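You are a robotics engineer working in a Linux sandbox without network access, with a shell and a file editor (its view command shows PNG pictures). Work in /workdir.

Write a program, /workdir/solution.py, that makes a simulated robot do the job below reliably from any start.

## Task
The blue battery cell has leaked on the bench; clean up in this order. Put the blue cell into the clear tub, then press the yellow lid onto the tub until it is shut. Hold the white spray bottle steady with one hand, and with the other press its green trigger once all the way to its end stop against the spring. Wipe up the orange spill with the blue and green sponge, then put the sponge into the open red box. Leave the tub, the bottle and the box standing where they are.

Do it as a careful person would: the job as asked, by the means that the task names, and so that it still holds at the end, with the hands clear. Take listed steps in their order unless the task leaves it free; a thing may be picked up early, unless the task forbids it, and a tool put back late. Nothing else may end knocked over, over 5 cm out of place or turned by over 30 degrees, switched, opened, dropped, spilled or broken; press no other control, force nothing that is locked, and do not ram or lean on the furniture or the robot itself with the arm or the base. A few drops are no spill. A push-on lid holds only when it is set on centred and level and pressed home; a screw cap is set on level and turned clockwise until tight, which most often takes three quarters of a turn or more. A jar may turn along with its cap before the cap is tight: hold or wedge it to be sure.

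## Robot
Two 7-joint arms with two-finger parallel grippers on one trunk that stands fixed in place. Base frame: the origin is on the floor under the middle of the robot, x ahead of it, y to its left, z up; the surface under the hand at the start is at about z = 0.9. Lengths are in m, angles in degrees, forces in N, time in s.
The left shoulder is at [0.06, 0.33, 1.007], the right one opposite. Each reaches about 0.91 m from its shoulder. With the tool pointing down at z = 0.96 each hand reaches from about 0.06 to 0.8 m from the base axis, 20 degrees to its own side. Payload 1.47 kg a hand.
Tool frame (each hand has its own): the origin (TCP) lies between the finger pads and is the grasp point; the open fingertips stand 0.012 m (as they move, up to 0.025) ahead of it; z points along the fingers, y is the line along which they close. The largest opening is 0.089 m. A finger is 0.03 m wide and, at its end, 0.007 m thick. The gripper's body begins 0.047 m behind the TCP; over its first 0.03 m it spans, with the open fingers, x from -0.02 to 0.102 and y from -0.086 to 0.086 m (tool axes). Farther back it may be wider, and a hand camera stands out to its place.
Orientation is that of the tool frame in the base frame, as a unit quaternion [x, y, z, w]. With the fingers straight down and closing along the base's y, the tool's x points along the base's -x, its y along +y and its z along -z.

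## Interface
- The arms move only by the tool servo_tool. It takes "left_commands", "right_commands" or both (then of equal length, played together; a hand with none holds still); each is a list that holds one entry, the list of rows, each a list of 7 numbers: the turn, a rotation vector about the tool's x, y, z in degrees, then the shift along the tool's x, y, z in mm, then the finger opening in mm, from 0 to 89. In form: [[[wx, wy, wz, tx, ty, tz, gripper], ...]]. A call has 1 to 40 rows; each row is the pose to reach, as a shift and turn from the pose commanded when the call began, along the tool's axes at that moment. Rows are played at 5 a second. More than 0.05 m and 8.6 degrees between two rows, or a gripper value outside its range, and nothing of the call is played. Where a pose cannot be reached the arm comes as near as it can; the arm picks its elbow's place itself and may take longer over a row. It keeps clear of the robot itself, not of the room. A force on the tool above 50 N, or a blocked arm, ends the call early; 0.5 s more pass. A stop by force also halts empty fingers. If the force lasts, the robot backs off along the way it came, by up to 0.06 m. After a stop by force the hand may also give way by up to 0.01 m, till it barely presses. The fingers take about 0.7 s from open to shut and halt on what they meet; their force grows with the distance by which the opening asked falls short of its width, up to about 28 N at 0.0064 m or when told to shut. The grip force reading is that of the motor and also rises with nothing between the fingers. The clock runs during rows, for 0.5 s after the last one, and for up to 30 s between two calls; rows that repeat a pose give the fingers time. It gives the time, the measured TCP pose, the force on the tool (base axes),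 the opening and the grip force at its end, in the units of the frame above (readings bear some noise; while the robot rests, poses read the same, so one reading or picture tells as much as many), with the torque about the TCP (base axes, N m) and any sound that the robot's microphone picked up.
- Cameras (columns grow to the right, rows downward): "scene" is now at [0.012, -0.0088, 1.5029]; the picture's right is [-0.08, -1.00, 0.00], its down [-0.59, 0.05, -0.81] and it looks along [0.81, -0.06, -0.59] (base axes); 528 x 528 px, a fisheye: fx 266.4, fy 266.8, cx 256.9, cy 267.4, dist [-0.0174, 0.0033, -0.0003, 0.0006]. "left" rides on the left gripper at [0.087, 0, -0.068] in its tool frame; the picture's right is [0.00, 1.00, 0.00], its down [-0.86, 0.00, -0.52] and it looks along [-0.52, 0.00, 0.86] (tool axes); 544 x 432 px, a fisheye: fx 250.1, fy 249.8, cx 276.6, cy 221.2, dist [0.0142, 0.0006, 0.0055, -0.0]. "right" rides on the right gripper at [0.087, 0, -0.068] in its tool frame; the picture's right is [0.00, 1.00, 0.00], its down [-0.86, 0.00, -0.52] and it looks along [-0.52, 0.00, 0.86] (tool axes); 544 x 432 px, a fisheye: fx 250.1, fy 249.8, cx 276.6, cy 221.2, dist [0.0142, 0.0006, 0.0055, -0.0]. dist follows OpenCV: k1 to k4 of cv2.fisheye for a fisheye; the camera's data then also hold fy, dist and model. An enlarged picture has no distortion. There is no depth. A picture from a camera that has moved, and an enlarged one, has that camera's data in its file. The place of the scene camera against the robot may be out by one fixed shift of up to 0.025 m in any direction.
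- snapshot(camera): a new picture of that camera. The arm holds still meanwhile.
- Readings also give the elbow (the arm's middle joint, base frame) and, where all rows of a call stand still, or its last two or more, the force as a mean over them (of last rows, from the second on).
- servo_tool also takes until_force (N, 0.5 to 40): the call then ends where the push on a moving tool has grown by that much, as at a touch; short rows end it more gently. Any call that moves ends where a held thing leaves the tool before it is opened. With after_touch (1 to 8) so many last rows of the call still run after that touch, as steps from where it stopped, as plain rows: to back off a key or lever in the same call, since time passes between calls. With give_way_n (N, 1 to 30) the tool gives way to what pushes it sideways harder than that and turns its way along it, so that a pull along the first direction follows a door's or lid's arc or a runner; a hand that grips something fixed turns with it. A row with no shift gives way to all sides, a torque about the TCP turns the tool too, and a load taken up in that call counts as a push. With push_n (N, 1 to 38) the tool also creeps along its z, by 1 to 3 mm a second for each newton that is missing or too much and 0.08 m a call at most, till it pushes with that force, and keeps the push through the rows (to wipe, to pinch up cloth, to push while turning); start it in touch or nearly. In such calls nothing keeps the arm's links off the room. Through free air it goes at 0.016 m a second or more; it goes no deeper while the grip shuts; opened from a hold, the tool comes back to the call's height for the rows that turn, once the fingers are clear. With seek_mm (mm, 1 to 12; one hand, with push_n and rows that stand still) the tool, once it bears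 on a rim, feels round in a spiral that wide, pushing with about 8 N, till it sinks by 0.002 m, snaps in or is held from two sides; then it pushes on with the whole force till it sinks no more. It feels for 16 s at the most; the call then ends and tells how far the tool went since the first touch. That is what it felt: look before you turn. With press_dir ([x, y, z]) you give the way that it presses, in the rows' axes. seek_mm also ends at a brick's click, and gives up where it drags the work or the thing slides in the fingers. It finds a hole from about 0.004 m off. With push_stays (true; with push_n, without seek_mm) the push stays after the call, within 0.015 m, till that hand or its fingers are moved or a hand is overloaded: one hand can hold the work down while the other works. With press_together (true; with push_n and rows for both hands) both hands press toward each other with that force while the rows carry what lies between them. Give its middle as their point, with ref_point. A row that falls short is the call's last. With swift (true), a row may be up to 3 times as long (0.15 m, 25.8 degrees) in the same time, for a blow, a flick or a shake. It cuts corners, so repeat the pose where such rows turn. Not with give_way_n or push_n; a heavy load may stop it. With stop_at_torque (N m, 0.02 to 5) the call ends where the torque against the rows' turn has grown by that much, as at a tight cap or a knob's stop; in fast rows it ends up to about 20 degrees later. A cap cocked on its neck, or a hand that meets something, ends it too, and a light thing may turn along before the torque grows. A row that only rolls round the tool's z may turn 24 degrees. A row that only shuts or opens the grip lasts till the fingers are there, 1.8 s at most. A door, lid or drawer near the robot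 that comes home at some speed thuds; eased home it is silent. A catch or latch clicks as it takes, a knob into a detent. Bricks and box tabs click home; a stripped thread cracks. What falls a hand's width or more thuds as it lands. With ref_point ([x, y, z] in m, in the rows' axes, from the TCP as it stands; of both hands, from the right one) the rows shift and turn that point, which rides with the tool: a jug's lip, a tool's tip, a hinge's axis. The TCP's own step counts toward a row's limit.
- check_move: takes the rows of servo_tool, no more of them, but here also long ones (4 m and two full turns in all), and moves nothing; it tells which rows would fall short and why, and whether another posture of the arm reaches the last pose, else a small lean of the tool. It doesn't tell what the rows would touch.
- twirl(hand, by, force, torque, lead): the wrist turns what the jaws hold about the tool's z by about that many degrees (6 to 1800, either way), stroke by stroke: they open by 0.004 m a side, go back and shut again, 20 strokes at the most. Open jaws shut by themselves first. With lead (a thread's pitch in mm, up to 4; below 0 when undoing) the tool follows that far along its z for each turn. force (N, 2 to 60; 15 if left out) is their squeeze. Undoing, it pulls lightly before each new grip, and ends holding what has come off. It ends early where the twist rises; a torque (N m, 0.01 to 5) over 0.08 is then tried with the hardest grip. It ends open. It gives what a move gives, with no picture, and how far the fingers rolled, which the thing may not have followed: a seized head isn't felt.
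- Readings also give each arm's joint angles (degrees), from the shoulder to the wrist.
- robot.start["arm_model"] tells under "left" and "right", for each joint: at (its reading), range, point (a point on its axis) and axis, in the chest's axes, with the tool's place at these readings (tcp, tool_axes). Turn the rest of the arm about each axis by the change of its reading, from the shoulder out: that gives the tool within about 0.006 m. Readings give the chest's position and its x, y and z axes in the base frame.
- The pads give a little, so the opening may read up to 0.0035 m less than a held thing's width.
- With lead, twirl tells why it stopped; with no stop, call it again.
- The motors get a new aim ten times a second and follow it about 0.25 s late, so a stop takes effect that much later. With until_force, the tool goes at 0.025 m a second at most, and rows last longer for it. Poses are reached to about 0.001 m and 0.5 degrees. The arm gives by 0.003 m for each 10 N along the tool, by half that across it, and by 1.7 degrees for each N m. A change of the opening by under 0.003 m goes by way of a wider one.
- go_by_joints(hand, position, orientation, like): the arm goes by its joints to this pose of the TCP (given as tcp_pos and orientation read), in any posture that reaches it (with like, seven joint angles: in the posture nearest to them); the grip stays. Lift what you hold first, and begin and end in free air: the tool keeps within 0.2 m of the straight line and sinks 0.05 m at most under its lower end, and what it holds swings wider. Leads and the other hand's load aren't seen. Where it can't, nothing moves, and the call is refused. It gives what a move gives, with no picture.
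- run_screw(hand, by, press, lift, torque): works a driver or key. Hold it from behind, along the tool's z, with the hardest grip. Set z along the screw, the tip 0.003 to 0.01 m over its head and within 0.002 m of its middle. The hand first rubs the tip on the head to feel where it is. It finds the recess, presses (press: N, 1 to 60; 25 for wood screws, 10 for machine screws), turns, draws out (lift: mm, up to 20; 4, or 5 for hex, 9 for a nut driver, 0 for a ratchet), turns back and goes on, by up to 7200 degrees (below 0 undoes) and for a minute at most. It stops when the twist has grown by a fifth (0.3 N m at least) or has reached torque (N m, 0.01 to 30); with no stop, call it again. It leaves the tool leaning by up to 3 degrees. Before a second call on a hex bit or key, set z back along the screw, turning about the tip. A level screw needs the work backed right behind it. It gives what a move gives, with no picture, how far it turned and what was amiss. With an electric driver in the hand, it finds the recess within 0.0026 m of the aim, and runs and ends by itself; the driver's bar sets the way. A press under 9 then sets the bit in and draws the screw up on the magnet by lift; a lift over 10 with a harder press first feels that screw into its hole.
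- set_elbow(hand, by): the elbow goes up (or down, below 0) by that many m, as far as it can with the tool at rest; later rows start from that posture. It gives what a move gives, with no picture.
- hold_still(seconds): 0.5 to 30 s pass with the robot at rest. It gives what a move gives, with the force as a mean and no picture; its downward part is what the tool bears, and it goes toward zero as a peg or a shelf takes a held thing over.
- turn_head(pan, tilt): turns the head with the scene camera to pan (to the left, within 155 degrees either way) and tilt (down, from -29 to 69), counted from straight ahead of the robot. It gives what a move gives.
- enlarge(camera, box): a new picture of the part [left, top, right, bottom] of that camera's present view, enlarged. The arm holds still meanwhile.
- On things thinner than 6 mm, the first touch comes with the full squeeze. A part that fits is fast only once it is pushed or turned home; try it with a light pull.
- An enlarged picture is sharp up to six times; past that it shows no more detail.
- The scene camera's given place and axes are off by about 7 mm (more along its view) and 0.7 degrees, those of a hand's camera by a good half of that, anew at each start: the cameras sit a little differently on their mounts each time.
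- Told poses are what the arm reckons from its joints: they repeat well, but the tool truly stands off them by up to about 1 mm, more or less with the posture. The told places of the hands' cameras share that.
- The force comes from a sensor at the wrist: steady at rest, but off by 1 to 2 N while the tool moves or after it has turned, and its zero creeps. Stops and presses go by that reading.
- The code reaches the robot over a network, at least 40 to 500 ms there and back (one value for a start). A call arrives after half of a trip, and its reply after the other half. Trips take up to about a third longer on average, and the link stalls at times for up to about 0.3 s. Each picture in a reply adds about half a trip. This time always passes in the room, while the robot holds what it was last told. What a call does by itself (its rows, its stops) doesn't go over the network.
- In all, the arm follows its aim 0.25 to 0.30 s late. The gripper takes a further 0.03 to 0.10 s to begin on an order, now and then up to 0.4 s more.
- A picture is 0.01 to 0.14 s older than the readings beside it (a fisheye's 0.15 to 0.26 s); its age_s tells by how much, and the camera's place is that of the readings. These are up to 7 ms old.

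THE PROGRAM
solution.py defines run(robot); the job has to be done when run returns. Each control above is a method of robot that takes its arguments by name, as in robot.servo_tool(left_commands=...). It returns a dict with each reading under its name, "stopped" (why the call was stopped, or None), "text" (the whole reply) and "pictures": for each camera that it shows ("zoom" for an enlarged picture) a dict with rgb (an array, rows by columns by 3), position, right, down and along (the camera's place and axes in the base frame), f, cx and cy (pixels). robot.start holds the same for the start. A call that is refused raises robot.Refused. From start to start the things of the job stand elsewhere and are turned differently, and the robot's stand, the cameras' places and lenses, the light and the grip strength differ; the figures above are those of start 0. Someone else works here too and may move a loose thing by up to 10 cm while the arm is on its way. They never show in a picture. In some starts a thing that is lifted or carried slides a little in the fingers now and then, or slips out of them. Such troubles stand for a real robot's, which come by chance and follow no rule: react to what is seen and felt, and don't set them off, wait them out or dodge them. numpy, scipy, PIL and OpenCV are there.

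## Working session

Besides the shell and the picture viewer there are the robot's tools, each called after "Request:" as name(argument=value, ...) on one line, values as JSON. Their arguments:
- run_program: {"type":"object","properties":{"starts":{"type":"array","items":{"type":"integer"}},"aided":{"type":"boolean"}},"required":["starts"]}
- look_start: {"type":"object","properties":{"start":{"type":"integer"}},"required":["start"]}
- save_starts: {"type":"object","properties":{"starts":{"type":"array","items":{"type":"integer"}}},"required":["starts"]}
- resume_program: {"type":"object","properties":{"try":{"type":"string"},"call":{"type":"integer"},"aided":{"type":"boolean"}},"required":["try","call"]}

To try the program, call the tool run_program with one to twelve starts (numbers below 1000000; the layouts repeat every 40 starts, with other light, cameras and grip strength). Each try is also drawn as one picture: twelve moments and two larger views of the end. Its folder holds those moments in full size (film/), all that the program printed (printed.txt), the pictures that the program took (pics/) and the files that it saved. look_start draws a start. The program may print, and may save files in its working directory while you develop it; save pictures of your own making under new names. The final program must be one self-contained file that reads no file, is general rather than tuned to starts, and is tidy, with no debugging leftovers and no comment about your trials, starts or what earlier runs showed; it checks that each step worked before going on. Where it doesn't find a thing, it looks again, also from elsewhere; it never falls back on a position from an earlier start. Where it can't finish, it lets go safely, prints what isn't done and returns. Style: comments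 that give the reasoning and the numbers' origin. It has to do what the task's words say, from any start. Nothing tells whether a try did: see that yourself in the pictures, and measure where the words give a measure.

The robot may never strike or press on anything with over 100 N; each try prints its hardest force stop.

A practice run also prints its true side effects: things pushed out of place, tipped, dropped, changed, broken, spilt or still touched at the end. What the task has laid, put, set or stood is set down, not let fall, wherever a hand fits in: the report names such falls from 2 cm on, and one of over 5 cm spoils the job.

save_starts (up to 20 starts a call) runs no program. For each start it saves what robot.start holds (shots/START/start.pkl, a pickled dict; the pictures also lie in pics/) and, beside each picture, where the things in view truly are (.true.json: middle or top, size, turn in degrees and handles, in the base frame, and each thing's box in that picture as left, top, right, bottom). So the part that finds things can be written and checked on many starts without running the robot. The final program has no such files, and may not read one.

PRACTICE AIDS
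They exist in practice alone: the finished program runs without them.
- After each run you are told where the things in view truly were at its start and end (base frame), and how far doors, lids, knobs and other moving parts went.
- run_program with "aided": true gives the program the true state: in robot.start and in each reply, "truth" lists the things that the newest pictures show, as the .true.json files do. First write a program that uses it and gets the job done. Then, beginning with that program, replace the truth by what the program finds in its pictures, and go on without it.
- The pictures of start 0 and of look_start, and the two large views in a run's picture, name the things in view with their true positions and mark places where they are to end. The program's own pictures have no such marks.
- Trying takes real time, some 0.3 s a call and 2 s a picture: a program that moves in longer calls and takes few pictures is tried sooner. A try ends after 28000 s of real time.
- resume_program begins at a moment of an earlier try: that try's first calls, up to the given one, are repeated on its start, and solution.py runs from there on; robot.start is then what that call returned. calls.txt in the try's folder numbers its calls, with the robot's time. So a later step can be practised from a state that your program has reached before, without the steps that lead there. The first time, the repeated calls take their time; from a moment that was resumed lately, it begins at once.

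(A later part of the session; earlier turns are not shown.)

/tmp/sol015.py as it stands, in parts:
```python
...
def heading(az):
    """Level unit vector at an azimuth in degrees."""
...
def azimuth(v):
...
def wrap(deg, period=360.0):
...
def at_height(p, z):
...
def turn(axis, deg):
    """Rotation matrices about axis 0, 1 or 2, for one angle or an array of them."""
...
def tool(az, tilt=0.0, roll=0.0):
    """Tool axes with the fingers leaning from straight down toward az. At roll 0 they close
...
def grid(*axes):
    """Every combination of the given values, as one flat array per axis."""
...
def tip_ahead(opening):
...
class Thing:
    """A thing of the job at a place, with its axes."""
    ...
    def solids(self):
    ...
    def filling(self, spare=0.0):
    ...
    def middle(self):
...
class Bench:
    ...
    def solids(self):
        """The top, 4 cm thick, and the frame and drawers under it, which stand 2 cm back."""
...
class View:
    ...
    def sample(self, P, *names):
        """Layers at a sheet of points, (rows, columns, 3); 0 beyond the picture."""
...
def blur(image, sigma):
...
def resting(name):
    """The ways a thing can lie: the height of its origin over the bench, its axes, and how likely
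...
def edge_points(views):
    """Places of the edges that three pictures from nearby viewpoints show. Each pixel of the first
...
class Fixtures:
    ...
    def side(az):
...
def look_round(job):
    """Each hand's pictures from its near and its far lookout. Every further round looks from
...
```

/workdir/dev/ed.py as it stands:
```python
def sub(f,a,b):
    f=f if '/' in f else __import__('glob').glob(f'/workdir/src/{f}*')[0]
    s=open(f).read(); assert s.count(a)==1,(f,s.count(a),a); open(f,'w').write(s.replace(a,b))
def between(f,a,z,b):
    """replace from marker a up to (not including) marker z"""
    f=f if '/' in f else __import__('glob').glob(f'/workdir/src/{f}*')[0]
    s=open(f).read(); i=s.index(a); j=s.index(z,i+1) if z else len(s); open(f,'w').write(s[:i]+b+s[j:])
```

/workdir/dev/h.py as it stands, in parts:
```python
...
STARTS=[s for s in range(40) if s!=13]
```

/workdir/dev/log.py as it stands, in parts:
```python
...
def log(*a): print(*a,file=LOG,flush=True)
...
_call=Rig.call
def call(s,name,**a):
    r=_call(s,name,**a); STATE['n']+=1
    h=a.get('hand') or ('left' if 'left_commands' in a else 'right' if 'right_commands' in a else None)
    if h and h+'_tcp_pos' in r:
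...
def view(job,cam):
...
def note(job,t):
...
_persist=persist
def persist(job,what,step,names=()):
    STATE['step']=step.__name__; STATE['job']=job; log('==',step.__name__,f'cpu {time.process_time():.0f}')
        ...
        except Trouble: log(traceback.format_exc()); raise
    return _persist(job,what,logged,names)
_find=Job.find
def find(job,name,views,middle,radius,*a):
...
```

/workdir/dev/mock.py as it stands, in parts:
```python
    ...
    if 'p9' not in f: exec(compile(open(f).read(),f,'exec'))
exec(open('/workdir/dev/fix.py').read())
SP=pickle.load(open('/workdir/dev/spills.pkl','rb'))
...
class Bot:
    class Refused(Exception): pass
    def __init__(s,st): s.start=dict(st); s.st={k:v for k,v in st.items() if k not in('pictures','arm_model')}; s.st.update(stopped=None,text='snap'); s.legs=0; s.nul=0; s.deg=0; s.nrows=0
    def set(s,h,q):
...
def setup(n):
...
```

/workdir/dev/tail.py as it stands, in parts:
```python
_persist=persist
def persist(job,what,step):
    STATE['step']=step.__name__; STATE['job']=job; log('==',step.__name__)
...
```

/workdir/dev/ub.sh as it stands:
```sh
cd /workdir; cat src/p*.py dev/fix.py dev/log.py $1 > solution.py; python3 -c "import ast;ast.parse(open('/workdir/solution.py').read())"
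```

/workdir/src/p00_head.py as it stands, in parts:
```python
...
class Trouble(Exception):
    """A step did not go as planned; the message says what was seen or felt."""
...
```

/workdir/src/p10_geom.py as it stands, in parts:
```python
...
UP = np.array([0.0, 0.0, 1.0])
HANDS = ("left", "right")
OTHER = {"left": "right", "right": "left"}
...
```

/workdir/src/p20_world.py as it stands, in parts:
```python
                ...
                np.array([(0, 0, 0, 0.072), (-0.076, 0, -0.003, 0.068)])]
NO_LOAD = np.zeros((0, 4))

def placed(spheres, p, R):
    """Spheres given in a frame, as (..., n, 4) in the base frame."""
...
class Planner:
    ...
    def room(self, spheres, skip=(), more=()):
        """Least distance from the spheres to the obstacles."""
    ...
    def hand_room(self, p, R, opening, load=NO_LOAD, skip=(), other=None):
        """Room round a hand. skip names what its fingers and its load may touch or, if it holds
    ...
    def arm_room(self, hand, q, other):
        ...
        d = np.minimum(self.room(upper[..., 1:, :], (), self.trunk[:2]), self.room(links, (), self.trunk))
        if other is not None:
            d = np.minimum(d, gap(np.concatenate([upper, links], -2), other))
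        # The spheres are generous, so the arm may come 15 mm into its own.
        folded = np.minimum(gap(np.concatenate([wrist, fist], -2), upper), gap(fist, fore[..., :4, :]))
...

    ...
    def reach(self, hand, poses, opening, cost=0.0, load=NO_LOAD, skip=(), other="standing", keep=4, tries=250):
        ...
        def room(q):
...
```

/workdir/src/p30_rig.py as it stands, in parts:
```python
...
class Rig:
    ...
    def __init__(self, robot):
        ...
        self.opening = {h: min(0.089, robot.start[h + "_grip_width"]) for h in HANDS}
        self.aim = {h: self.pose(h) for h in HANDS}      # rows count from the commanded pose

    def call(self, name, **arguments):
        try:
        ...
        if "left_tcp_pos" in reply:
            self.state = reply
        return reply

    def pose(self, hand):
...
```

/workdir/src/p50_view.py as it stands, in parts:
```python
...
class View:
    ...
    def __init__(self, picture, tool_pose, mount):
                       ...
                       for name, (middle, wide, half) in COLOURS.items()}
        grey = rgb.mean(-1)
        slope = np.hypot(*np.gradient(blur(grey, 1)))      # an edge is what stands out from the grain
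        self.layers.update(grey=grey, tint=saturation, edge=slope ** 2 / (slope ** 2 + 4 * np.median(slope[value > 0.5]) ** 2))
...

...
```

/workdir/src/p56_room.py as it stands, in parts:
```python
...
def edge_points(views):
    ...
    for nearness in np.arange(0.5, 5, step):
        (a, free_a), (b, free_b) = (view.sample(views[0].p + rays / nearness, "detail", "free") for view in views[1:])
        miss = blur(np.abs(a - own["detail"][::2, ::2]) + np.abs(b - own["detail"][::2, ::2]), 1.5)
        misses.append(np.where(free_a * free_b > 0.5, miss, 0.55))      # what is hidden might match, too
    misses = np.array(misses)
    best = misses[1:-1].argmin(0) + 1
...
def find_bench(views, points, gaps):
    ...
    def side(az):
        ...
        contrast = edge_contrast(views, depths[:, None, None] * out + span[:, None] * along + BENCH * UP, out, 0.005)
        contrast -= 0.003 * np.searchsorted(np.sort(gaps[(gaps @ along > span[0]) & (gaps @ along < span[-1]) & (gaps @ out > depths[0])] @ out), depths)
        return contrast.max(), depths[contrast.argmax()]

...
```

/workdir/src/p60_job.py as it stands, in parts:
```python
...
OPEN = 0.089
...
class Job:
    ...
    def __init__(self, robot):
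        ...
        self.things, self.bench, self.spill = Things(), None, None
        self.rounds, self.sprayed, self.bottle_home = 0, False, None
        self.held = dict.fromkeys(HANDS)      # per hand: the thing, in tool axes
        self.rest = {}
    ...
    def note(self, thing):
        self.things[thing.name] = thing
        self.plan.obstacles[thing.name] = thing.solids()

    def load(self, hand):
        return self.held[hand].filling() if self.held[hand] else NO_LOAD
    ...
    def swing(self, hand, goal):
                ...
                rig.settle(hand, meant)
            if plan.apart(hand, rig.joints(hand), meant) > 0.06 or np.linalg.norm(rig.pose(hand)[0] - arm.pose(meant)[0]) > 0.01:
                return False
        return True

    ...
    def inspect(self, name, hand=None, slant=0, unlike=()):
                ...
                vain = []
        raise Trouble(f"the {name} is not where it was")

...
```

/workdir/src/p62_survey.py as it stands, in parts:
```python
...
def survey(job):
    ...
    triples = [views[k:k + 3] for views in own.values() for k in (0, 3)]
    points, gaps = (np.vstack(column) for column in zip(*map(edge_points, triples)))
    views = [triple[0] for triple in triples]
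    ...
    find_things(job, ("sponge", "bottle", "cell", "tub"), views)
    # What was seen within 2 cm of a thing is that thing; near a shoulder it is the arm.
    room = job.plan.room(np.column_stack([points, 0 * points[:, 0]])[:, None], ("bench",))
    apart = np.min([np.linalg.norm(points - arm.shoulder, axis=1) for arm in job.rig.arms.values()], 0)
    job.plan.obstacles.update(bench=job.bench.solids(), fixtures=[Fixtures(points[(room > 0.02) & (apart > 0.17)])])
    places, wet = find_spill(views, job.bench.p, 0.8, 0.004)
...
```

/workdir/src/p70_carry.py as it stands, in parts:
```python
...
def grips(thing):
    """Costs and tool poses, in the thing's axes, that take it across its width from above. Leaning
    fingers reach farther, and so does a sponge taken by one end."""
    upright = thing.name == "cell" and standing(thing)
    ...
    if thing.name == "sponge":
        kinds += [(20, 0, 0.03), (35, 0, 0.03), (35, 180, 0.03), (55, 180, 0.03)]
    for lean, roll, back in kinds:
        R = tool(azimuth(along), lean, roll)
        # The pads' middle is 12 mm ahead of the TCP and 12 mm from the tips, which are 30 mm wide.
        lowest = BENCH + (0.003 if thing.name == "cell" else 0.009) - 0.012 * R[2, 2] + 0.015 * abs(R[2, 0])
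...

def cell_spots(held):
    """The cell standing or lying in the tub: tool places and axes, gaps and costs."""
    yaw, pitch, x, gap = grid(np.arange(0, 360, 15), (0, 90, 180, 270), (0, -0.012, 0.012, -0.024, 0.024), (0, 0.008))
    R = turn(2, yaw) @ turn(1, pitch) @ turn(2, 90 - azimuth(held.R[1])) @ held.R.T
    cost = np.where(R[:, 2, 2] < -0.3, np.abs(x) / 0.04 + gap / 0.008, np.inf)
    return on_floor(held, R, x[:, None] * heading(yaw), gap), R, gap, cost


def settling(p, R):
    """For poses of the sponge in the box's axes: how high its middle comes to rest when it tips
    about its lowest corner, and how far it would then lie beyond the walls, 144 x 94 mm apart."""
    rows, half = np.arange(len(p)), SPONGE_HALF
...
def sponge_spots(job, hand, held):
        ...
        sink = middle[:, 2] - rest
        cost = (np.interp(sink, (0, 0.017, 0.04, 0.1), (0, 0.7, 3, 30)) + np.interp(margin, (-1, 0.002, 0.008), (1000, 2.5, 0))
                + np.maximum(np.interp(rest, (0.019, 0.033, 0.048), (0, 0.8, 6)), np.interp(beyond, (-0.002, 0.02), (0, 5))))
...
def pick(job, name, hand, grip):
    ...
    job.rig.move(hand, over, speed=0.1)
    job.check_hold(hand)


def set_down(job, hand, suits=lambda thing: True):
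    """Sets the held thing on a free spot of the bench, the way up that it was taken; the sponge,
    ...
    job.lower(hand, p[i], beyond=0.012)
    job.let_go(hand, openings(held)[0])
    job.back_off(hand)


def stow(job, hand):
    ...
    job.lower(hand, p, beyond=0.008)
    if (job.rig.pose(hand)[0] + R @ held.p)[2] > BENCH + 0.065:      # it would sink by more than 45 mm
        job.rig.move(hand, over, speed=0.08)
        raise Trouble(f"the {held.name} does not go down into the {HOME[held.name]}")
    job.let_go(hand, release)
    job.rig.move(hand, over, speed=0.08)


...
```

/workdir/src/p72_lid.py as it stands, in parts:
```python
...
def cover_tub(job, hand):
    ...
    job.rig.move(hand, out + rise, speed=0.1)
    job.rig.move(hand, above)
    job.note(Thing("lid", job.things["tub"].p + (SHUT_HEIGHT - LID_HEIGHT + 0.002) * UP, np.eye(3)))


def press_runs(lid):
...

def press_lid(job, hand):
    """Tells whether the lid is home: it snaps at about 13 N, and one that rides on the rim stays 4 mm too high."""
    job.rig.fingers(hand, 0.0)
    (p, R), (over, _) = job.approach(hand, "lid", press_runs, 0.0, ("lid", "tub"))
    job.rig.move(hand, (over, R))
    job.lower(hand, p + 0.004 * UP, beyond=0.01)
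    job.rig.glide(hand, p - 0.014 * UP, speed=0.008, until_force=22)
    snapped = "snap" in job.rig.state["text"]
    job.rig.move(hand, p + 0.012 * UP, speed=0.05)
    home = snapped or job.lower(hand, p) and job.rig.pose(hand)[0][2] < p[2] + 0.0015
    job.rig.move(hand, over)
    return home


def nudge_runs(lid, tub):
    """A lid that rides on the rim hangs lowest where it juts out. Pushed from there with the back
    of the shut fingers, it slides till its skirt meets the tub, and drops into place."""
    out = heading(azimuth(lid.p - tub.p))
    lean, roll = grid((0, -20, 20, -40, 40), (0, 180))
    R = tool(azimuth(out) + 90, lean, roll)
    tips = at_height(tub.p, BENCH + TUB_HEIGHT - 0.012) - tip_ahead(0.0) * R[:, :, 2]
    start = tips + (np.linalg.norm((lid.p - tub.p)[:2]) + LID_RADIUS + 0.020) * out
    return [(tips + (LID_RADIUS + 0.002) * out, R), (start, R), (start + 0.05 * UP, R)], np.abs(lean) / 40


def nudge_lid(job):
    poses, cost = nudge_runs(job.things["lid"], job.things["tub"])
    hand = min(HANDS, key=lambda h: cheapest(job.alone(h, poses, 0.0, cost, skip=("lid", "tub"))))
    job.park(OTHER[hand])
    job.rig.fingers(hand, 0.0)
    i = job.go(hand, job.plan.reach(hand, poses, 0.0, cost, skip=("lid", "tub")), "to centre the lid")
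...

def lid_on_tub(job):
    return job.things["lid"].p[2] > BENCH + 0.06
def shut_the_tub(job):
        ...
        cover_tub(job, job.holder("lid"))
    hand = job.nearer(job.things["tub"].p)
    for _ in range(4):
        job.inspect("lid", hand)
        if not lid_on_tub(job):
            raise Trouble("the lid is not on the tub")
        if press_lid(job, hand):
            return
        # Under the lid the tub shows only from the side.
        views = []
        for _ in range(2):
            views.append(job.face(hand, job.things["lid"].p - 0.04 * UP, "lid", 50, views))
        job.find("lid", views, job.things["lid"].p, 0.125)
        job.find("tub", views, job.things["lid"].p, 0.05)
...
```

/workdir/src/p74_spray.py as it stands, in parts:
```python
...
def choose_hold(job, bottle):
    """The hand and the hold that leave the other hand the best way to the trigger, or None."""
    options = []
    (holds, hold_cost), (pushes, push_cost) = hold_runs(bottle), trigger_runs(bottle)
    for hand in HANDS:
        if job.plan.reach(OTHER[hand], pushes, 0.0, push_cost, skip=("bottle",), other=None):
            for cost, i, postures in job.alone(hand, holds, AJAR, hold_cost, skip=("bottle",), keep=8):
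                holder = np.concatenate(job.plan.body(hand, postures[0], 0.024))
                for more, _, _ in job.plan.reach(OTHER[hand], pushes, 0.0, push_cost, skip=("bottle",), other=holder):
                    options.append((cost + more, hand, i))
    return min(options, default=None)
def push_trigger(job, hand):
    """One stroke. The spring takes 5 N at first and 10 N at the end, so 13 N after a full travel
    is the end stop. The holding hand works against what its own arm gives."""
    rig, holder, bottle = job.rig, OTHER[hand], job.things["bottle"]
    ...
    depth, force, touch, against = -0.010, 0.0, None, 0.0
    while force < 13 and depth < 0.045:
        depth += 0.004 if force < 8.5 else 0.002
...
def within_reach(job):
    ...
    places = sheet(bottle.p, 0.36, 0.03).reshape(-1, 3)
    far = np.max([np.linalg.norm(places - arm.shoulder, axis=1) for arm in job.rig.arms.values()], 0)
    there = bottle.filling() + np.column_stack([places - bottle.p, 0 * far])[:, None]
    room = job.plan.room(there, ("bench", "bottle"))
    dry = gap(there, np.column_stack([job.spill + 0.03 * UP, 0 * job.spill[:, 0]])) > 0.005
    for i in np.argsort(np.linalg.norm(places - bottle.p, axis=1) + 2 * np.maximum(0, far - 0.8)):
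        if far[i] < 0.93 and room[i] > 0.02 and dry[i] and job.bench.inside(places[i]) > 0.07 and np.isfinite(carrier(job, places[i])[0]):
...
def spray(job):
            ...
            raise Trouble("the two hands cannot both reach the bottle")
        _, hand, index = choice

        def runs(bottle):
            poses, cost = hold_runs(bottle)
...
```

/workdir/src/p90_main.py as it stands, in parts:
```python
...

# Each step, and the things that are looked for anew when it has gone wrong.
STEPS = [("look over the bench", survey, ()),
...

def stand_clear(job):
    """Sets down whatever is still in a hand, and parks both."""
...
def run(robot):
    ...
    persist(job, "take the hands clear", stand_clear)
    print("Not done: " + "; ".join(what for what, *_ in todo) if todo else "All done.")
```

```bash
cd /workdir; cp -r src /tmp/src018
cat > /tmp/e1.py <<'E'
import sys; sys.path.insert(0,'/workdir/dev')
from ed import *
# 1 stereo
sub('p56','''        (a, free_a), (b, free_b) = (view.sample(views[0].p + rays / nearness, "detail", "free") for view in views[1:])
        miss = blur(np.abs(a - own["detail"][::2, ::2]) + np.abs(b - own["detail"][::2, ::2]), 1.5)
        misses.append(np.where(free_a * free_b > 0.5, miss, 0.55))      # what is hidden might match, too
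''','''        seen, free = np.swapaxes([view.sample(views[0].p + rays / nearness, "detail", "free") for view in views[1:]], 0, 1)
        miss = sum(blur(np.abs(other - own["detail"][::2, ::2]), 1.5) * shown for other, shown in zip(seen, free > 0.5))
        # One witness counts for less than two, and what both have hidden might match, too.
        misses.append(np.choose((free > 0.5).sum(0), [0.55, np.minimum(2 * miss + 0.1, 0.55), miss]))
''')
sub('p56','contrast -= 0.003 *','contrast -= 0.001 *')
sub('p62','zip(*map(edge_points, triples)))','zip(*[edge_points(triple[k:] + triple[:k]) for triple in triples for k in range(3)]))')
sub('p62','''    # What was seen within 2 cm of a thing is that thing; near a shoulder it is the arm.
''','''    # What was seen within 2 cm of a thing is that thing; over an arm's foot it is the arm.
''')
sub('p62','np.linalg.norm(points - arm.shoulder, axis=1) for arm in job.rig.arms.values()], 0)\n    job.plan','np.linalg.norm((points - arm.shoulder)[:, :2], axis=1) for arm in job.rig.arms.values()], 0)\n    job.plan')
sub('p62','(apart > 0.17)','(apart > 0.085)')
sub('p20','''NO_LOAD = ''','''# Close to the shoulder room may be scarce, so the upper arm's root has tighter ones as well.
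ROOT_SPHERES = np.array([(0, side * y, z, 0.058) for y, z in ((0.055, 0), (0.05, 0.06), (0.025, 0.12)) for side in (1, -1)])
NO_LOAD = ''')
sub('p20','''        if other is not None:
            d = np.minimum(d, gap(np.concatenate([upper, links], -2), other))
''','''        arm = self.rig.arms[hand]      # its root moves little, so half the room will do there
        d = np.minimum(d, 2 * self.room(placed(ROOT_SPHERES, arm.shoulder, turn(2, q[..., 0] * arm.sign[0]) @ turn(1, q[..., 1] * arm.sign[1]))))
        if other is not None:
            d = np.minimum(d, gap(np.concatenate([upper, links], -2), other))
''')
# 2 burnt lid
sub('p50','''        grey = rgb.mean(-1)
''','''        # Under a strong light the lid's top burns out to white, and only its rim stays yellow.
        within, brush = np.zeros(hue.shape, np.uint8), np.ones((5, 5))
        for rim in cv2.findContours(cv2.dilate((self.layers["yellow"] > 0.5).astype(np.uint8), brush), cv2.RETR_EXTERNAL, cv2.CHAIN_APPROX_SIMPLE)[0]:
            cv2.fillConvexPoly(within, cv2.convexHull(rim), 1)
        self.layers["yellow"][(cv2.erode(within, brush) > 0) & (picture["rgb"][..., :2].min(-1) > 240)] = 1
        grey = rgb.mean(-1)
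''')
# 3 lid press
sub('p30','''        self.aim = {h: self.pose(h) for h in HANDS}      # rows count from the commanded pose
''','''        self.aim = {h: self.pose(h) for h in HANDS}      # rows count from the commanded pose
        self.snapped = False      # whether the microphone has picked up a snap
''')
sub('p30','''            self.state = reply
''','''            self.state = reply
        self.snapped |= "snap" in reply.get("text", "")
''')
sub('p72','''    job.note(Thing("lid", job.things["tub"].p + (SHUT_HEIGHT - LID_HEIGHT + 0.002) * UP, np.eye(3)))
''','''    job.note(Thing("lid", job.things["tub"].p + (SHUT_HEIGHT - LID_HEIGHT + 0.002) * UP, np.eye(3)))
    job.low_side = azimuth(p - out)
''')
between('p72','def press_lid','def lid_on_tub','''def press_lid(job, hand):
    """The lid snaps home at about 13 N. A stretched arm gives by a millimetre for each newton."""
    job.rig.fingers(hand, 0.0)
    (p, R), (over, _) = job.approach(hand, "lid", press_runs, 0.0, ("lid", "tub"))
    job.rig.move(hand, (over, R))
    job.lower(hand, p + 0.004 * UP, beyond=0.01)
    job.rig.glide(hand, p - 0.025 * UP, speed=0.008, until_force=22)
    job.rig.move(hand, over, speed=0.06)


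def nudge_lid(job):
    """A lid that will not go home rides on the rim where the fingers left it, and hangs low on the
    far side. Pushed from there with the back of the shut fingers, which are 7 mm thick, it slides
    till its skirt meets the tub, and drops into place."""
    askew, lean, roll = grid((0, -20, 20, -40, 40), (0, -20, 20, -40, 40, -60, 60), (0, 180))
    out, R = heading(job.low_side + askew), tool(job.low_side + askew + 90, lean, roll)
    end = at_height(job.things["lid"].p, BENCH + TUB_HEIGHT - 0.012) - tip_ahead(0.0) * R[:, :, 2] + (LID_RADIUS + 0.001) * out
    poses = [(end, R), (end + 0.02 * out, R), (end + 0.02 * out + 0.05 * UP, R)]
    cost = np.abs(lean) / 60 + np.abs(askew) / 20
    hand = min(HANDS, key=lambda h: cheapest(job.alone(h, poses, 0.0, cost, skip=("lid", "tub"))))
    job.park(OTHER[hand])
    job.rig.fingers(hand, 0.0)
    i = job.go(hand, job.plan.reach(hand, poses, 0.0, cost, skip=("lid", "tub")), "to centre the lid")
    end, start, over = (p[i] for p, _ in poses)
    job.rig.move(hand, start, until_force=4)
    job.rig.move(hand, end, speed=0.012)
    job.rig.move(hand, start, over)


''')
between('p72','''    hand = job.nearer(job.things["tub"].p)
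    for _ in range(4):''',None,'''    hand = job.nearer(job.things["tub"].p)
    for _ in range(3):
        job.inspect("lid", hand)
        if not lid_on_tub(job):
            raise Trouble("the lid is not on the tub")
        job.note(Thing("tub", at_height(job.things["lid"].p, BENCH), np.eye(3)))      # it hardly shows under the lid
        press_lid(job, hand)
        if job.rig.snapped:
            return
        nudge_lid(job)
    raise Trouble("the lid does not go home")
''')
sub('p72','''    job.check_hold(hand)
    job.rig.move(hand, (over, R))
    if not job.lower(hand, p, force=1.5):''','''    job.check_hold(hand)
    job.rig.snapped = False
    job.rig.move(hand, (over, R))
    if not job.lower(hand, p, force=1.5):''')
sub('p60','''        self.rounds, self.sprayed, self.bottle_home = 0, False, None
''','''        self.lost = set()      # things that have slipped away or are not where they were
        self.rounds, self.low_side = 0, 0.0
        self.sprayed, self.bottle_home, self.holds_tried = False, None, []
''')
# 8 aim
sub('p71','''    rig.move(hand, above)
''','''    rig.move(hand, above, rest=2)
    rig.aim[hand] = rig.pose(hand)      # the press has shifted the pose from which rows count
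''')
sub('p60','''arm.pose(meant)[0]) > 0.01:
                return False''','''arm.pose(meant)[0]) > 0.01:
                rig.aim[hand] = rig.pose(hand)
                return False''')
# 4 release
sub('p70','''    job.let_go(hand, release)
    job.rig.move(hand, over, speed=0.08)
''','''    # On the way up the fingers open as wide as there is room, lest the thing stay wedged between them.
    places, widths = np.linspace(job.rig.aim[hand][0], over, 12), np.arange(release, OPEN, 0.004)
    free = np.array([job.plan.hand_room(places, R, width, skip=(held.name,)) > 0.004 for width in widths[1:]])
    widths = np.minimum.accumulate(widths[free.cumprod(0).sum(0)][::-1])[::-1]
    job.let_go(hand, widths[0])
    job.rig.rows({hand: [(place, R, width) for place, width in zip(places, widths)]}, until_force=15)
''')
# 5 spray
sub('p74','options.append((cost + more, hand, i))','options.append((cost + more + 1.5 * job.holds_tried.count((hand, i)), hand, i))')
sub('p74','''        _, hand, index = choice
''','''        _, hand, index = choice
        job.holds_tried.append((hand, index))
''')
sub('p74','''"""The hand and the hold that leave the other hand the best way to the trigger, or None."""''','''"""The hand and the hold that leave the other hand the best way to the trigger, or None.
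    A hold that has been tried in vain counts as worse."""''')
sub('p74','''    far = np.max([np.linalg.norm(places - arm.shoulder, axis=1) for arm in job.rig.arms.values()], 0)
''','''    near, far = np.sort([np.linalg.norm(places - arm.shoulder, axis=1) for arm in job.rig.arms.values()], 0)
''')
sub('p74','+ 2 * np.maximum(0, far - 0.8)):','+ 2 * np.maximum(0, far - 0.8) + 2 * np.maximum(0, 0.35 - near)):')
sub('p74','''10 N at the end, so 13 N after a full travel
    is the end stop.''','''11 N at the end, so 15 N after a full travel
    is the end stop.''')
sub('p74','while force < 13 and depth < 0.045:','while force < 15 and depth < 0.05:')
# 6 recover
sub('p60','''        raise Trouble(f"the {name} is not where it was")''','''        self.lost.add(name)
        raise Trouble(f"the {name} is not where it was")''')
sub('p60','''        self.plan.obstacles[thing.name] = thing.solids()
''','''        self.plan.obstacles[thing.name] = thing.solids()
        self.lost.discard(thing.name)
''')
between('p90','# Each step, and','def stand_clear','''STEPS = [("look over the bench", survey), ("put the cell into the tub", tub_the_cell), ("shut the tub", shut_the_tub),
         ("spray once", spray), ("wipe up the spill", wipe), ("put the sponge into the box", box_the_sponge)]


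def take_stock(job):
    """After a mishap: notes what has slipped from the hands, and takes them clear."""
    job.rig.call("hold_still", seconds=1.0)
    for hand in HANDS:
        held, (p, R) = job.held[hand], job.rig.pose(hand)
        if held and not job.holds(hand):
            job.rig.fingers(hand, job.rig.width(hand) + 0.01)
            job.held[hand] = None
            z, axes, _ = resting(held.name)[0]
            job.things[held.name] = Thing(held.name, at_height(p + R @ held.p, BENCH + z), axes)
            job.lost.add(held.name)
        job.back_off(hand)


def find_lost(job):
    """Looks all round for what is lost, and else closely where it was last. What has fallen may
    have rolled anywhere; the things that stand cannot be far."""
    for hand in HANDS:
        job.park(hand)
    views = [view for own in look_round(job).values() for view in own[::3]]
    for name in sorted(job.lost):
        last = job.things[name].p
        if not job.find(name, views, last, 1.0 if name in ("cell", "lid", "sponge") else 0.3,
                        lambda places: 1 / (1 + ((places - last) ** 2).sum(-1) / 0.6 ** 2)):
            job.inspect(name)


def persist(job, what, step):
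    """Tries a step up to ten times; every step takes up the work from where things stand."""
    for attempt in range(10):
        try:
            if attempt:
                take_stock(job)
            if job.lost and step is not stand_clear:
                find_lost(job)
            return step(job) or True
        except Trouble as trouble:
            print(f"While trying to {what}: {trouble}")
    return False


''')
sub('p90','for what, *_ in todo','for what, _ in todo')
sub('p90','''    for hand in HANDS:
        if job.held[hand]:
            set_down(job, hand)
        job.back_off(hand)
''','''    take_stock(job)
    for hand in HANDS:
        if job.held[hand]:
            set_down(job, hand)
''')
# 7 lying cell
sub('p70','''    fingers reach farther, and so does a sponge taken by one end."""''','''    fingers reach farther, and so does a lying thing that is taken by one end."""''')
sub('p70','''        kinds += [(20, 0, 0.03), (35, 0, 0.03), (35, 180, 0.03), (55, 180, 0.03)]
''','''        kinds += [(20, 0, 0.03), (35, 0, 0.03), (35, 180, 0.03), (55, 180, 0.03)]
    elif not upright:
        kinds += [(0, 0, 0.018), (20, 180, 0.018), (35, 180, 0.018), (50, 180, 0.018)]
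''')
between('p70','def cell_spots','def settling','''def cell_spots(held):
    """The cell in the tub: tool places and axes, gaps and costs. The fingers are too short to lay
    it flat on the floor, so one that was taken lying is set on its end at a slant, and keels over."""
    yaw, pitch, x, gap = grid(np.arange(0, 360, 15), np.arange(0, 360, 15), (0, -0.012, 0.012, -0.024, 0.024), (0, 0.008, 0.016, 0.024))
    R = turn(2, yaw) @ turn(1, pitch) @ turn(2, 90 - azimuth(held.R[1])) @ held.R.T
    fall = gap + 0.024 * np.abs(np.cos(np.radians(pitch))) * (pitch % 180 > 0)
    cost = np.where((R[:, 2, 2] < -0.3) & (fall < 0.04), np.abs(x) / 0.04 + np.interp(fall, (0, 0.018, 0.04), (0, 2, 7)), np.inf)
    return on_floor(held, R, x[:, None] * heading(yaw), gap), R, gap, cost


''')
sub('p70','''    job.let_go(hand, openings(held)[0])
    job.back_off(hand)
''','''    job.let_go(hand, openings(held)[0])
    job.note(Thing(held.name, places[i], axes[i]))
    job.back_off(hand)
''')
sub('/workdir/dev/log.py','def persist(job,what,step,names=()):','def persist(job,what,step):')
sub('/workdir/dev/log.py','''    return _persist(job,what,logged,names)''','''    return _persist(job,what,step if step is stand_clear else logged)''')
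sub('/workdir/dev/log.py','''    r=_call(s,name,**a); STATE['n']+=1
''','''    try: r=_call(s,name,**a)
    except Refusal as e: log('   REFUSED',str(e)[:250]); raise
    STATE['n']+=1
''')
sub('/workdir/dev/mock.py',"text='snap')","text='snap')")
E
python3 /tmp/e1.py && sh dev/ub.sh && cd dev && export OMP_NUM_THREADS=1 OPENBLAS_NUM_THREADS=1 && (python3 sv.py 018_start0 018_start21 018_start6 018_start7 018_start8 018_start31 > /tmp/sv1.txt 2>&1 & python3 mock.py 11 25 36 > /tmp/m1.txt 2>&1; wait; cat /tmp/sv1.txt /tmp/m1.txt)
```

```text
018_start0 box [-1  1]-1 q0.86 | lid [1 3] q0.90 | sponge [1 3]+2 q0.73 | bottle [3 3]+0 q0.62 | cell [1 2] q0.75 | tub [2 2] q0.38 |   27s
018_start21 box [ 0 -1]+1 q0.89 | lid  q0.80 | sponge [1 2]+2 q0.78 | bottle [3 0]-2 q0.56 | cell [2 1] q0.73 | tub [-1 -3] q0.38 |   27s
018_start6 box [ 3 -1]-0 q0.91 | lid [ 1 -1] q0.91 | sponge [ 1 -1]+0 q0.77 | bottle [ 0 -1]-0 q0.63 | cell [ 0 -1] q0.50 | tub [-1 -1] q0.37 |   23s
018_start7 box [1 0]+0 q0.83 | lid [-2  1] q0.93 | sponge [-1  0]-0 q0.82 | bottle [-1 -2]+1 q0.66 | cell [ 0 -1] q0.75 | tub [-1 -1] q0.50 |   22s
018_start8 box [ 2 -1]+1 q0.91 | lid  q0.93 | sponge [2 2]-0 q0.82 | bottle [1 0]-0 q0.67 | cell [0 0] q0.74 | tub [-3  2] q0.41 |   23s
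018_start31 box [ 2 -2]+1 q0.82 | lid [2 0] q0.90 | sponge [ 0 -1]+0 q0.82 | bottle [-1 -2]+3 q0.58 | cell [ 2 -3] q0.66 | tub [ 1 -2] q0.37 |   24s
11 78 Vl[0.36 0.53] pl 212 172 179 l>a90 z1.12 r>a90 z1.01 [box_the_sponge: the sponge does not go down into the box] sink 87 rest 19 beyond 390 null 36 rows 874  63s
25 72 Vl[0.31 0.52] pl 236 159 168 r>a90 z1.08 l>a55 z1.04 223 sink 1 rest 51 beyond -3 null 28 rows 858  57s
36 87 Vl[0.31 0.12] pl 223 238 214 r>a90 z1.03 l>a55 z1.01 258 sink -0 rest 51 beyond -6 null 45 rows 1020  66s
```

```bash
cd /workdir/dev; export OMP_NUM_THREADS=1 OPENBLAS_NUM_THREADS=1; cat f5.py | head -40; cat h.py; cat > b1.py <<'E'
from mock import *
for n in [int(a) for a in sys.argv[1:]] or STARTS:
    bot,job=setup(n); bot.info=[]; b=job.things['box']; del job.plan.obstacles['sponge']
    o=[]
    for h in HANDS:
        cs=boxing_grips(job,h); c,g=min(cs,key=lambda x:x[0])
        if np.isfinite(c):
            held=in_hand('sponge',g); poses,cost=stow_runs(job,h,held)(b); f=job.alone(h,poses,openings(held)[2],cost,load=held.filling(),skip=('sponge','bench'))[0]
            p,R=poses[0][0][f[1]],poses[0][1][f[1]]; m=p+R@held.p; rest,bey=settling(((m-b.p)@b.R)[None],(b.R.T@R@held.R)[None])
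            o.append(f'{h[0]} cost {c:.1f} grip {[x[0] for x in cs].index(c)} mid {1000*(m[2]-.9):.0f} rest {1000*rest[0]:.0f} bey {1000*bey[0]:.0f}')
    sh=job.rig.arms[job.nearer(b.p)].shoulder
    print(n,b.p[:2].round(2),'dist %.2f'%np.linalg.norm((b.p-sh)[:2]),'lid rel %.0f'%wrap(azimuth(b.R[:,1])-azimuth(b.p-sh)),*o,flush=True)
E
(python3 b1.py $(seq 0 12) $(seq 14 19) > /tmp/b1a.txt 2>&1 & python3 b1.py $(seq 20 39) > /tmp/b1b.txt 2>&1; wait; cat /tmp/b1a.txt /tmp/b1b.txt)
```

```text
from f2 import *
KEY={'knob':[[0.795,y,1.115] for y in(-0.16,-0.145,-0.13)],'post':[[0.775,-0.145,1.06]],'screen':[[0.79,y,1.0] for y in(-0.31,-0.26,-0.21)],
     'panelF':[[1.042,y,1.015] for y in np.arange(-0.5,0,0.04)],'panelB':[[1.1,y,1.015] for y in np.arange(-0.5,0,0.04)],'cells':[[0.89,y,0.975] for y in(0.31,0.36,0.41)],'ctl':[[1.005,y,1.015] for y in(0.56,0.65,0.75)]}
TRUE=[block((0.65,0.825),(-0.335,-0.095),(0.9,0.98)),block((0.765,0.825),(-0.335,-0.185),(0.9,1.005)),block((0.73,0.815),(-0.175,-0.115),(0.9,1.125)),block((0.75,0.93),(0.22,0.5),(0.9,0.98)),
      block((0.83,1.05),(0.52,0.82),(0.9,1.025)),block((1.035,1.11),(-0.52,0.02),(0.9,1.025)),block((0.56,0.8),(-0.53,-0.33),(0.9,0.93)),block((0.6,0.85),(0.75,0.85),(0.9,0.97)),block((0.98,1.05),(-0.4,-0.3),(0.9,0.98))]
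def evaluate(r,points,S,build=None):
    o,R=frame(r); T=S[-1]['truth']; things=[true_thing(k,T[v]) for k,v in NAMES.items() if v in T]
    room=np.min([s.distance(points) for t in things for s in t.solids()],0)
    near=np.min([drum(0.07,(-1,0.06)).moved(a.shoulder).distance(points) for a in ARMS.values()],0)
    F=Fixtures(points[(room>0.02)&(near>0.012)])
    cover={k:F.distance(o+np.array(v)@R.T).max() for k,v in KEY.items()}
    filled=F.field<1e-6; ij=np.argwhere(filled.any(-1)); top=np.column_stack([F.LOW[:2]+0.01*(ij+0.5),F.LOW[2]+0.01*(filled.sum(-1)[tuple(ij.T)]-0.5)])
    q=(top-o)@R; on=(q[:,0]>0.15)&(q[:,0]<1.15)&(q[:,1]>-0.55)&(q[:,1]<0.82)
    d=np.min([s.distance(q) for s in TRUE],0); bad=on&(d>0.02)
    return cover,q[bad],F
def report(r,cover,bad): print(f'{r:12s}',*[f'{k} {100*v:2.0f}' for k,v in cover.items()],'| false',len(bad),'high',(bad[:,2]>0.94).sum(),bad[bad[:,2]>0.94][::max(1,(bad[:,2]>0.94).sum()//3)][:3].round(2).tolist(),flush=True)
if __name__=='__main__':
    P=pickle.load(open(sys.argv[1],'rb'))
    for r in P:
        o,R=frame(r); report(r,*evaluate(r,P[r]@R.T+o,shots(r)[:12])[:2])
import numpy as np, cv2, pickle, json, glob, os, sys, time
from scipy.spatial.transform import Rotation
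np.set_printoptions(precision=4,suppress=True,linewidth=170)
def start(s): return pickle.load(open(f'/workdir/shots/{s}/start.pkl','rb'))
def loadpic(f):
    p=json.load(open(f[:-4]+'.json')); p={k:(np.array(v) if isinstance(v,list) else v) for k,v in p.items()}; p['rgb']=cv2.imread(f)[...,::-1].copy(); return p
def truth(s):
    T={}
    for f in glob.glob(f'/workdir/shots/{s}/pics/*.true.json'):
        for t in json.load(open(f))['things']:
            if t['name']=='battery cell' and t['foot_top_z'][0]>0.904: continue
            T[t['name']]=t
    return T
STARTS=[s for s in range(40) if s!=13]
0 [0.34 0.11] dist 0.36 lid rel 14 l cost 2.4 grip 4 mid 36 rest 36 bey -8 r cost 2.7 grip 5 mid 44 rest 36 bey -14
1 [0.79 0.11] dist 0.77 lid rel -172 l cost 6.2 grip 1 mid 58 rest 19 bey -2 r cost 7.6 grip 3 mid 68 rest 51 bey -9
2 [0.9 0. ] dist 0.90 lid rel 68 l cost 3.3 grip 2 mid 42 rest 36 bey -9 r cost 4.7 grip 3 mid 58 rest 19 bey -2
3 [ 0.89 -0.02] dist 0.88 lid rel -148 l cost 3.3 grip 2 mid 44 rest 36 bey -14 r cost 6.7 grip 2 mid 76 rest 36 bey -4
4 [ 0.82 -0.04] dist 0.82 lid rel -143 l cost 2.7 grip 0 mid 46 rest 19 bey -13 r cost 3.2 grip 3 mid 50 rest 36 bey -8
5 [0.81 0.13] dist 0.78 lid rel -169 l cost 7.2 grip 4 mid 60 rest 36 bey 2
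6 [ 0.6  -0.42] dist 0.54 lid rel -38 l cost 6.4 grip 5 mid 60 rest 19 bey -10 r cost 2.4 grip 4 mid 37 rest 36 bey -8
7 [0.53 0.58] dist 0.54 lid rel 178 l cost 2.2 grip 0 mid 46 rest 19 bey -13
8 [0.64 0.14] dist 0.61 lid rel -84 l cost 2.5 grip 5 mid 40 rest 36 bey -19 r cost 2.3 grip 0 mid 46 rest 19 bey -12
9 [0.69 0.07] dist 0.68 lid rel -58 l cost 2.5 grip 5 mid 37 rest 36 bey -9 r cost 2.3 grip 1 mid 46 rest 19 bey -12
10 [0.78 0.09] dist 0.75 lid rel 10 l cost 2.6 grip 2 mid 49 rest 19 bey -4 r cost 3.1 grip 2 mid 52 rest 19 bey -3
11 [ 0.91 -0.02] dist 0.90 lid rel -18 l cost 6.0 grip 4 mid 59 rest 19 bey -2 r cost 4.3 grip 5 mid 55 rest 19 bey -5
12 [ 0.83 -0.07] dist 0.81 lid rel -125 l cost 3.0 grip 4 mid 43 rest 36 bey -12 r cost 3.3 grip 1 mid 46 rest 19 bey -10
14 [ 0.79 -0.  ] dist 0.80 lid rel -112 l cost 2.5 grip 5 mid 38 rest 36 bey -22 r cost 2.3 grip 1 mid 46 rest 19 bey -10
15 [ 0.78 -0.05] dist 0.77 lid rel 71 l cost 2.3 grip 1 mid 46 rest 19 bey -12 r cost 2.5 grip 5 mid 38 rest 36 bey -21
16 [0.62 0.1 ] dist 0.60 lid rel -76 l cost 2.5 grip 5 mid 37 rest 36 bey -10 r cost 2.3 grip 0 mid 46 rest 19 bey -13
17 [0.82 0.07] dist 0.81 lid rel -160 l cost 5.4 grip 1 mid 57 rest 19 bey -2 r cost 9.6 grip 3 mid 78 rest 51 bey -12
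18 [0.94 0.13] dist 0.90 lid rel -38 l cost 4.1 grip 3 mid 57 rest 36 bey -9 r cost 10.8 grip 3 mid 88 rest 51 bey -14
19 [0.7  0.18] dist 0.65 lid rel 21 l cost 2.4 grip 4 mid 37 rest 36 bey -10 r cost 2.7 grip 2 mid 39 rest 36 bey -10
20 [ 0.91 -0.05] dist 0.89 lid rel -53 l cost 7.8 grip 5 mid 60 rest 51 bey -6 r cost 3.9 grip 2 mid 54 rest 19 bey -2
21 [0.29 0.04] dist 0.38 lid rel 112 l cost 2.6 grip 4 mid 39 rest 36 bey -16 r cost 2.4 grip 4 mid 36 rest 36 bey -9
22 [0.83 0.06] dist 0.81 lid rel 111 l cost 2.3 grip 1 mid 46 rest 19 bey -12 r cost 3.0 grip 0 mid 47 rest 19 bey -2
23 [0.82 0.11] dist 0.80 lid rel 25 l cost 2.7 grip 2 mid 40 rest 36 bey -9 r cost 6.6 grip 4 mid 58 rest 19 bey -4
24 [0.75 0.11] dist 0.72 lid rel 83 l cost 2.4 grip 0 mid 49 rest 19 bey -5 r cost 2.6 grip 3 mid 39 rest 36 bey -10
25 [ 0.87 -0.05] dist 0.86 lid rel 131 r cost 7.2 grip 2 mid 66 rest 51 bey -7
26 [ 0.8  -0.02] dist 0.80 lid rel -68 l cost 2.7 grip 3 mid 49 rest 19 bey -4 r cost 2.6 grip 4 mid 38 rest 36 bey -10
27 [0.83 0.02] dist 0.83 lid rel -5 l cost 2.9 grip 3 mid 50 rest 19 bey -10 r cost 3.2 grip 2 mid 49 rest 19 bey -4
28 [0.91 0.1 ] dist 0.88 lid rel 108 l cost 3.0 grip 3 mid 44 rest 36 bey -8 r cost 6.0 grip 2 mid 67 rest 36 bey -17
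29 [0.67 0.08] dist 0.66 lid rel -124 l cost 2.4 grip 0 mid 46 rest 19 bey -4 r cost 6.3 grip 1 mid 58 rest 19 bey -2
30 [0.81 0.1 ] dist 0.79 lid rel -52 l cost 2.4 grip 5 mid 37 rest 36 bey -10 r cost 6.4 grip 3 mid 70 rest 36 bey -4
31 [0.83 0.12] dist 0.80 lid rel 155 l cost 4.0 grip 3 mid 58 rest 36 bey -9 r cost 3.3 grip 2 mid 46 rest 36 bey -12
32 [0.87 0.03] dist 0.87 lid rel 37 l cost 3.2 grip 2 mid 49 rest 19 bey -7 r cost 4.3 grip 5 mid 54 rest 19 bey -4
33 [0.8  0.01] dist 0.81 lid rel 144 l cost 3.2 grip 3 mid 50 rest 36 bey -9 r cost 2.6 grip 1 mid 46 rest 19 bey -11
34 [ 0.84 -0.23] dist 0.79 lid rel -147 l cost 6.9 grip 2 mid 73 rest 36 bey -18 r cost 3.1 grip 1 mid 52 rest 19 bey -4
35 [0.56 0.15] dist 0.53 lid rel -77 l cost 2.4 grip 5 mid 36 rest 36 bey -11 r cost 2.3 grip 1 mid 47 rest 19 bey -10
36 [ 0.86 -0.09] dist 0.83 lid rel 137 r cost 7.1 grip 2 mid 61 rest 51 bey -8
37 [0.75 0.1 ] dist 0.72 lid rel -99 l cost 2.5 grip 4 mid 37 rest 36 bey -9 r cost 3.6 grip 3 mid 53 rest 36 bey -13
38 [ 0.9  -0.08] dist 0.88 lid rel 121 r cost 3.6 grip 2 mid 52 rest 36 bey -4
39 [ 0.87 -0.06] dist 0.85 lid rel -26 l cost 4.1 grip 3 mid 59 rest 19 bey -2 r cost 3.0 grip 3 mid 50 rest 19 bey -4
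```

```bash
cd /workdir/dev; export OMP_NUM_THREADS=1 OPENBLAS_NUM_THREADS=1; cat > /tmp/e2.py <<'E'
import sys; sys.path.insert(0,'/workdir/dev')
from ed import *
sub('p70','''        cost = (np.interp(sink, (0, 0.017, 0.04, 0.1), (0, 0.7, 3, 30)) + np.interp(margin''','''        cost = (np.interp(sink, (0, 0.017, 0.04, 0.1), (0, 0.7, 3, 30)) + 500 * np.maximum(0, middle[:, 2] - 0.065) + np.interp(margin''')
sub('p70','''    if (job.rig.pose(hand)[0] + R @ held.p)[2] > BENCH + 0.065:      # it would sink by more than 45 mm
''','''    if job.rig.pose(hand)[0][2] > max(BENCH + 0.065 - (R @ held.p)[2], p[2] + 0.003):      # it could sink by over 45 mm
''')
E
python3 /tmp/e2.py; cat > b2.py <<'E'
from mock import *
import mock
_cm=choose_meeting
def cm(job,giver,offers):
    r=_cm(job,giver,offers); h=job.held[giver]
    print('  giver',giver,'own %.1f'%stow_cost(job,giver,h),'at',h.p.round(3),'offers',[round(float(c),1) for c,_ in offers],'->',(r[1][0]+0.012*r[1][1][:,2]).round(3)); return r
mock.choose_meeting=cm
for n in [int(a) for a in sys.argv[1:]]:
    bot,job=setup(n); bot.info=[]
    for st in ('wipe','box_the_sponge'):
        bot.step=st
        try: getattr(mock,st)(job)
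        except Trouble as e: print(e)
    b,g=job.things['box'],job.things['sponge']; rest,bey=settling(((g.p-b.p)@b.R)[None],(b.R.T@g.R)[None]); print(n,*bot.info,'mid %.0f rest %.0f beyond %.0f'%(1000*(g.p[2]-.9),1000*rest[0],1000*bey[0]),flush=True)
E
(python3 b2.py 11 25 18 > /tmp/a.txt 2>&1 & python3 b2.py 36 5 1 > /tmp/b.txt 2>&1; wait; cat /tmp/a.txt /tmp/b.txt); for r in 015_start25 015_start36; do grep "moved cleaning sponge" ../runs/$r/log.txt | tail -2 | cut -c1-120; done
```

```text
  giver left own inf at [ 0.    -0.     0.017] offers [10.3, 10.3, 6.6, 5.7, 4.6, 4.5] -> [ 0.039 -0.     0.   ]
  giver right own 10.0 at [ 0.    -0.     0.051] offers [6.4, 6.6, 6.6, 6.6, 6.1, 6.8] -> [-0.027 -0.021  0.   ]
11 l>a90 z1.05 r>a30 z1.04 mid 51 rest 19 beyond -7
  giver right own inf at [0.    0.    0.017] offers [0.0, 0.0, 0.0, 0.0, 0.0, 0.0] -> [0.039 0.    0.   ]
  giver left own inf at [ 0.    -0.     0.051] offers [9.1, 8.9, 8.4, 7.2, 8.9, 8.3] -> [-0.033  0.02   0.   ]
25 r>a90 z1.08 l>a55 z1.05 mid 55 rest 51 beyond -7
  giver right own inf at [-0.007 -0.     0.021] offers [4.4, 4.4, 4.4, 4.1, 5.4, 4.9] -> [-0.039  0.     0.   ]
18 r>a90 z1.01 mid 50 rest 36 beyond -1
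  giver right own inf at [-0.003  0.     0.021] offers [0.0, 0.0, 0.0, 0.0, 0.0, 0.0] -> [-0.039  0.     0.   ]
  giver left own inf at [ 0.    -0.     0.051] offers [7.5, 7.3, 7.1, 9.2, 8.8, inf] -> [0.033 0.02  0.   ]
36 r>a90 z1.04 l>a55 z1.03 mid 51 rest 51 beyond -4
  giver right own inf at [-0.003 -0.     0.021] offers [6.9, 6.6, 7.5, 7.4, 7.9, 7.3] -> [ 0.039 -0.     0.   ]
5 r>a90 z1.07 mid 47 rest 19 beyond -2
  giver right own inf at [0.    0.    0.017] offers [6.4, 6.4, 6.8, 7.6, 8.0, 7.4] -> [0.039 0.    0.   ]
1 r>a90 z1.05 mid 51 rest 19 beyond 1
      moved cleaning sponge [0.878, -0.035, 0.948] -> [0.88, -0.041, 0.946] tilt None yaw None 
      moved cleaning sponge [0.88, -0.041, 0.946] -> [0.869, -0.048, 0.92] tilt None yaw None 
      moved cleaning sponge [0.86, -0.068, 0.949] -> [0.863, -0.075, 0.949] tilt None yaw None 
      moved cleaning sponge [0.863, -0.075, 0.949] -> [0.847, -0.096, 0.92] tilt None yaw None 
```

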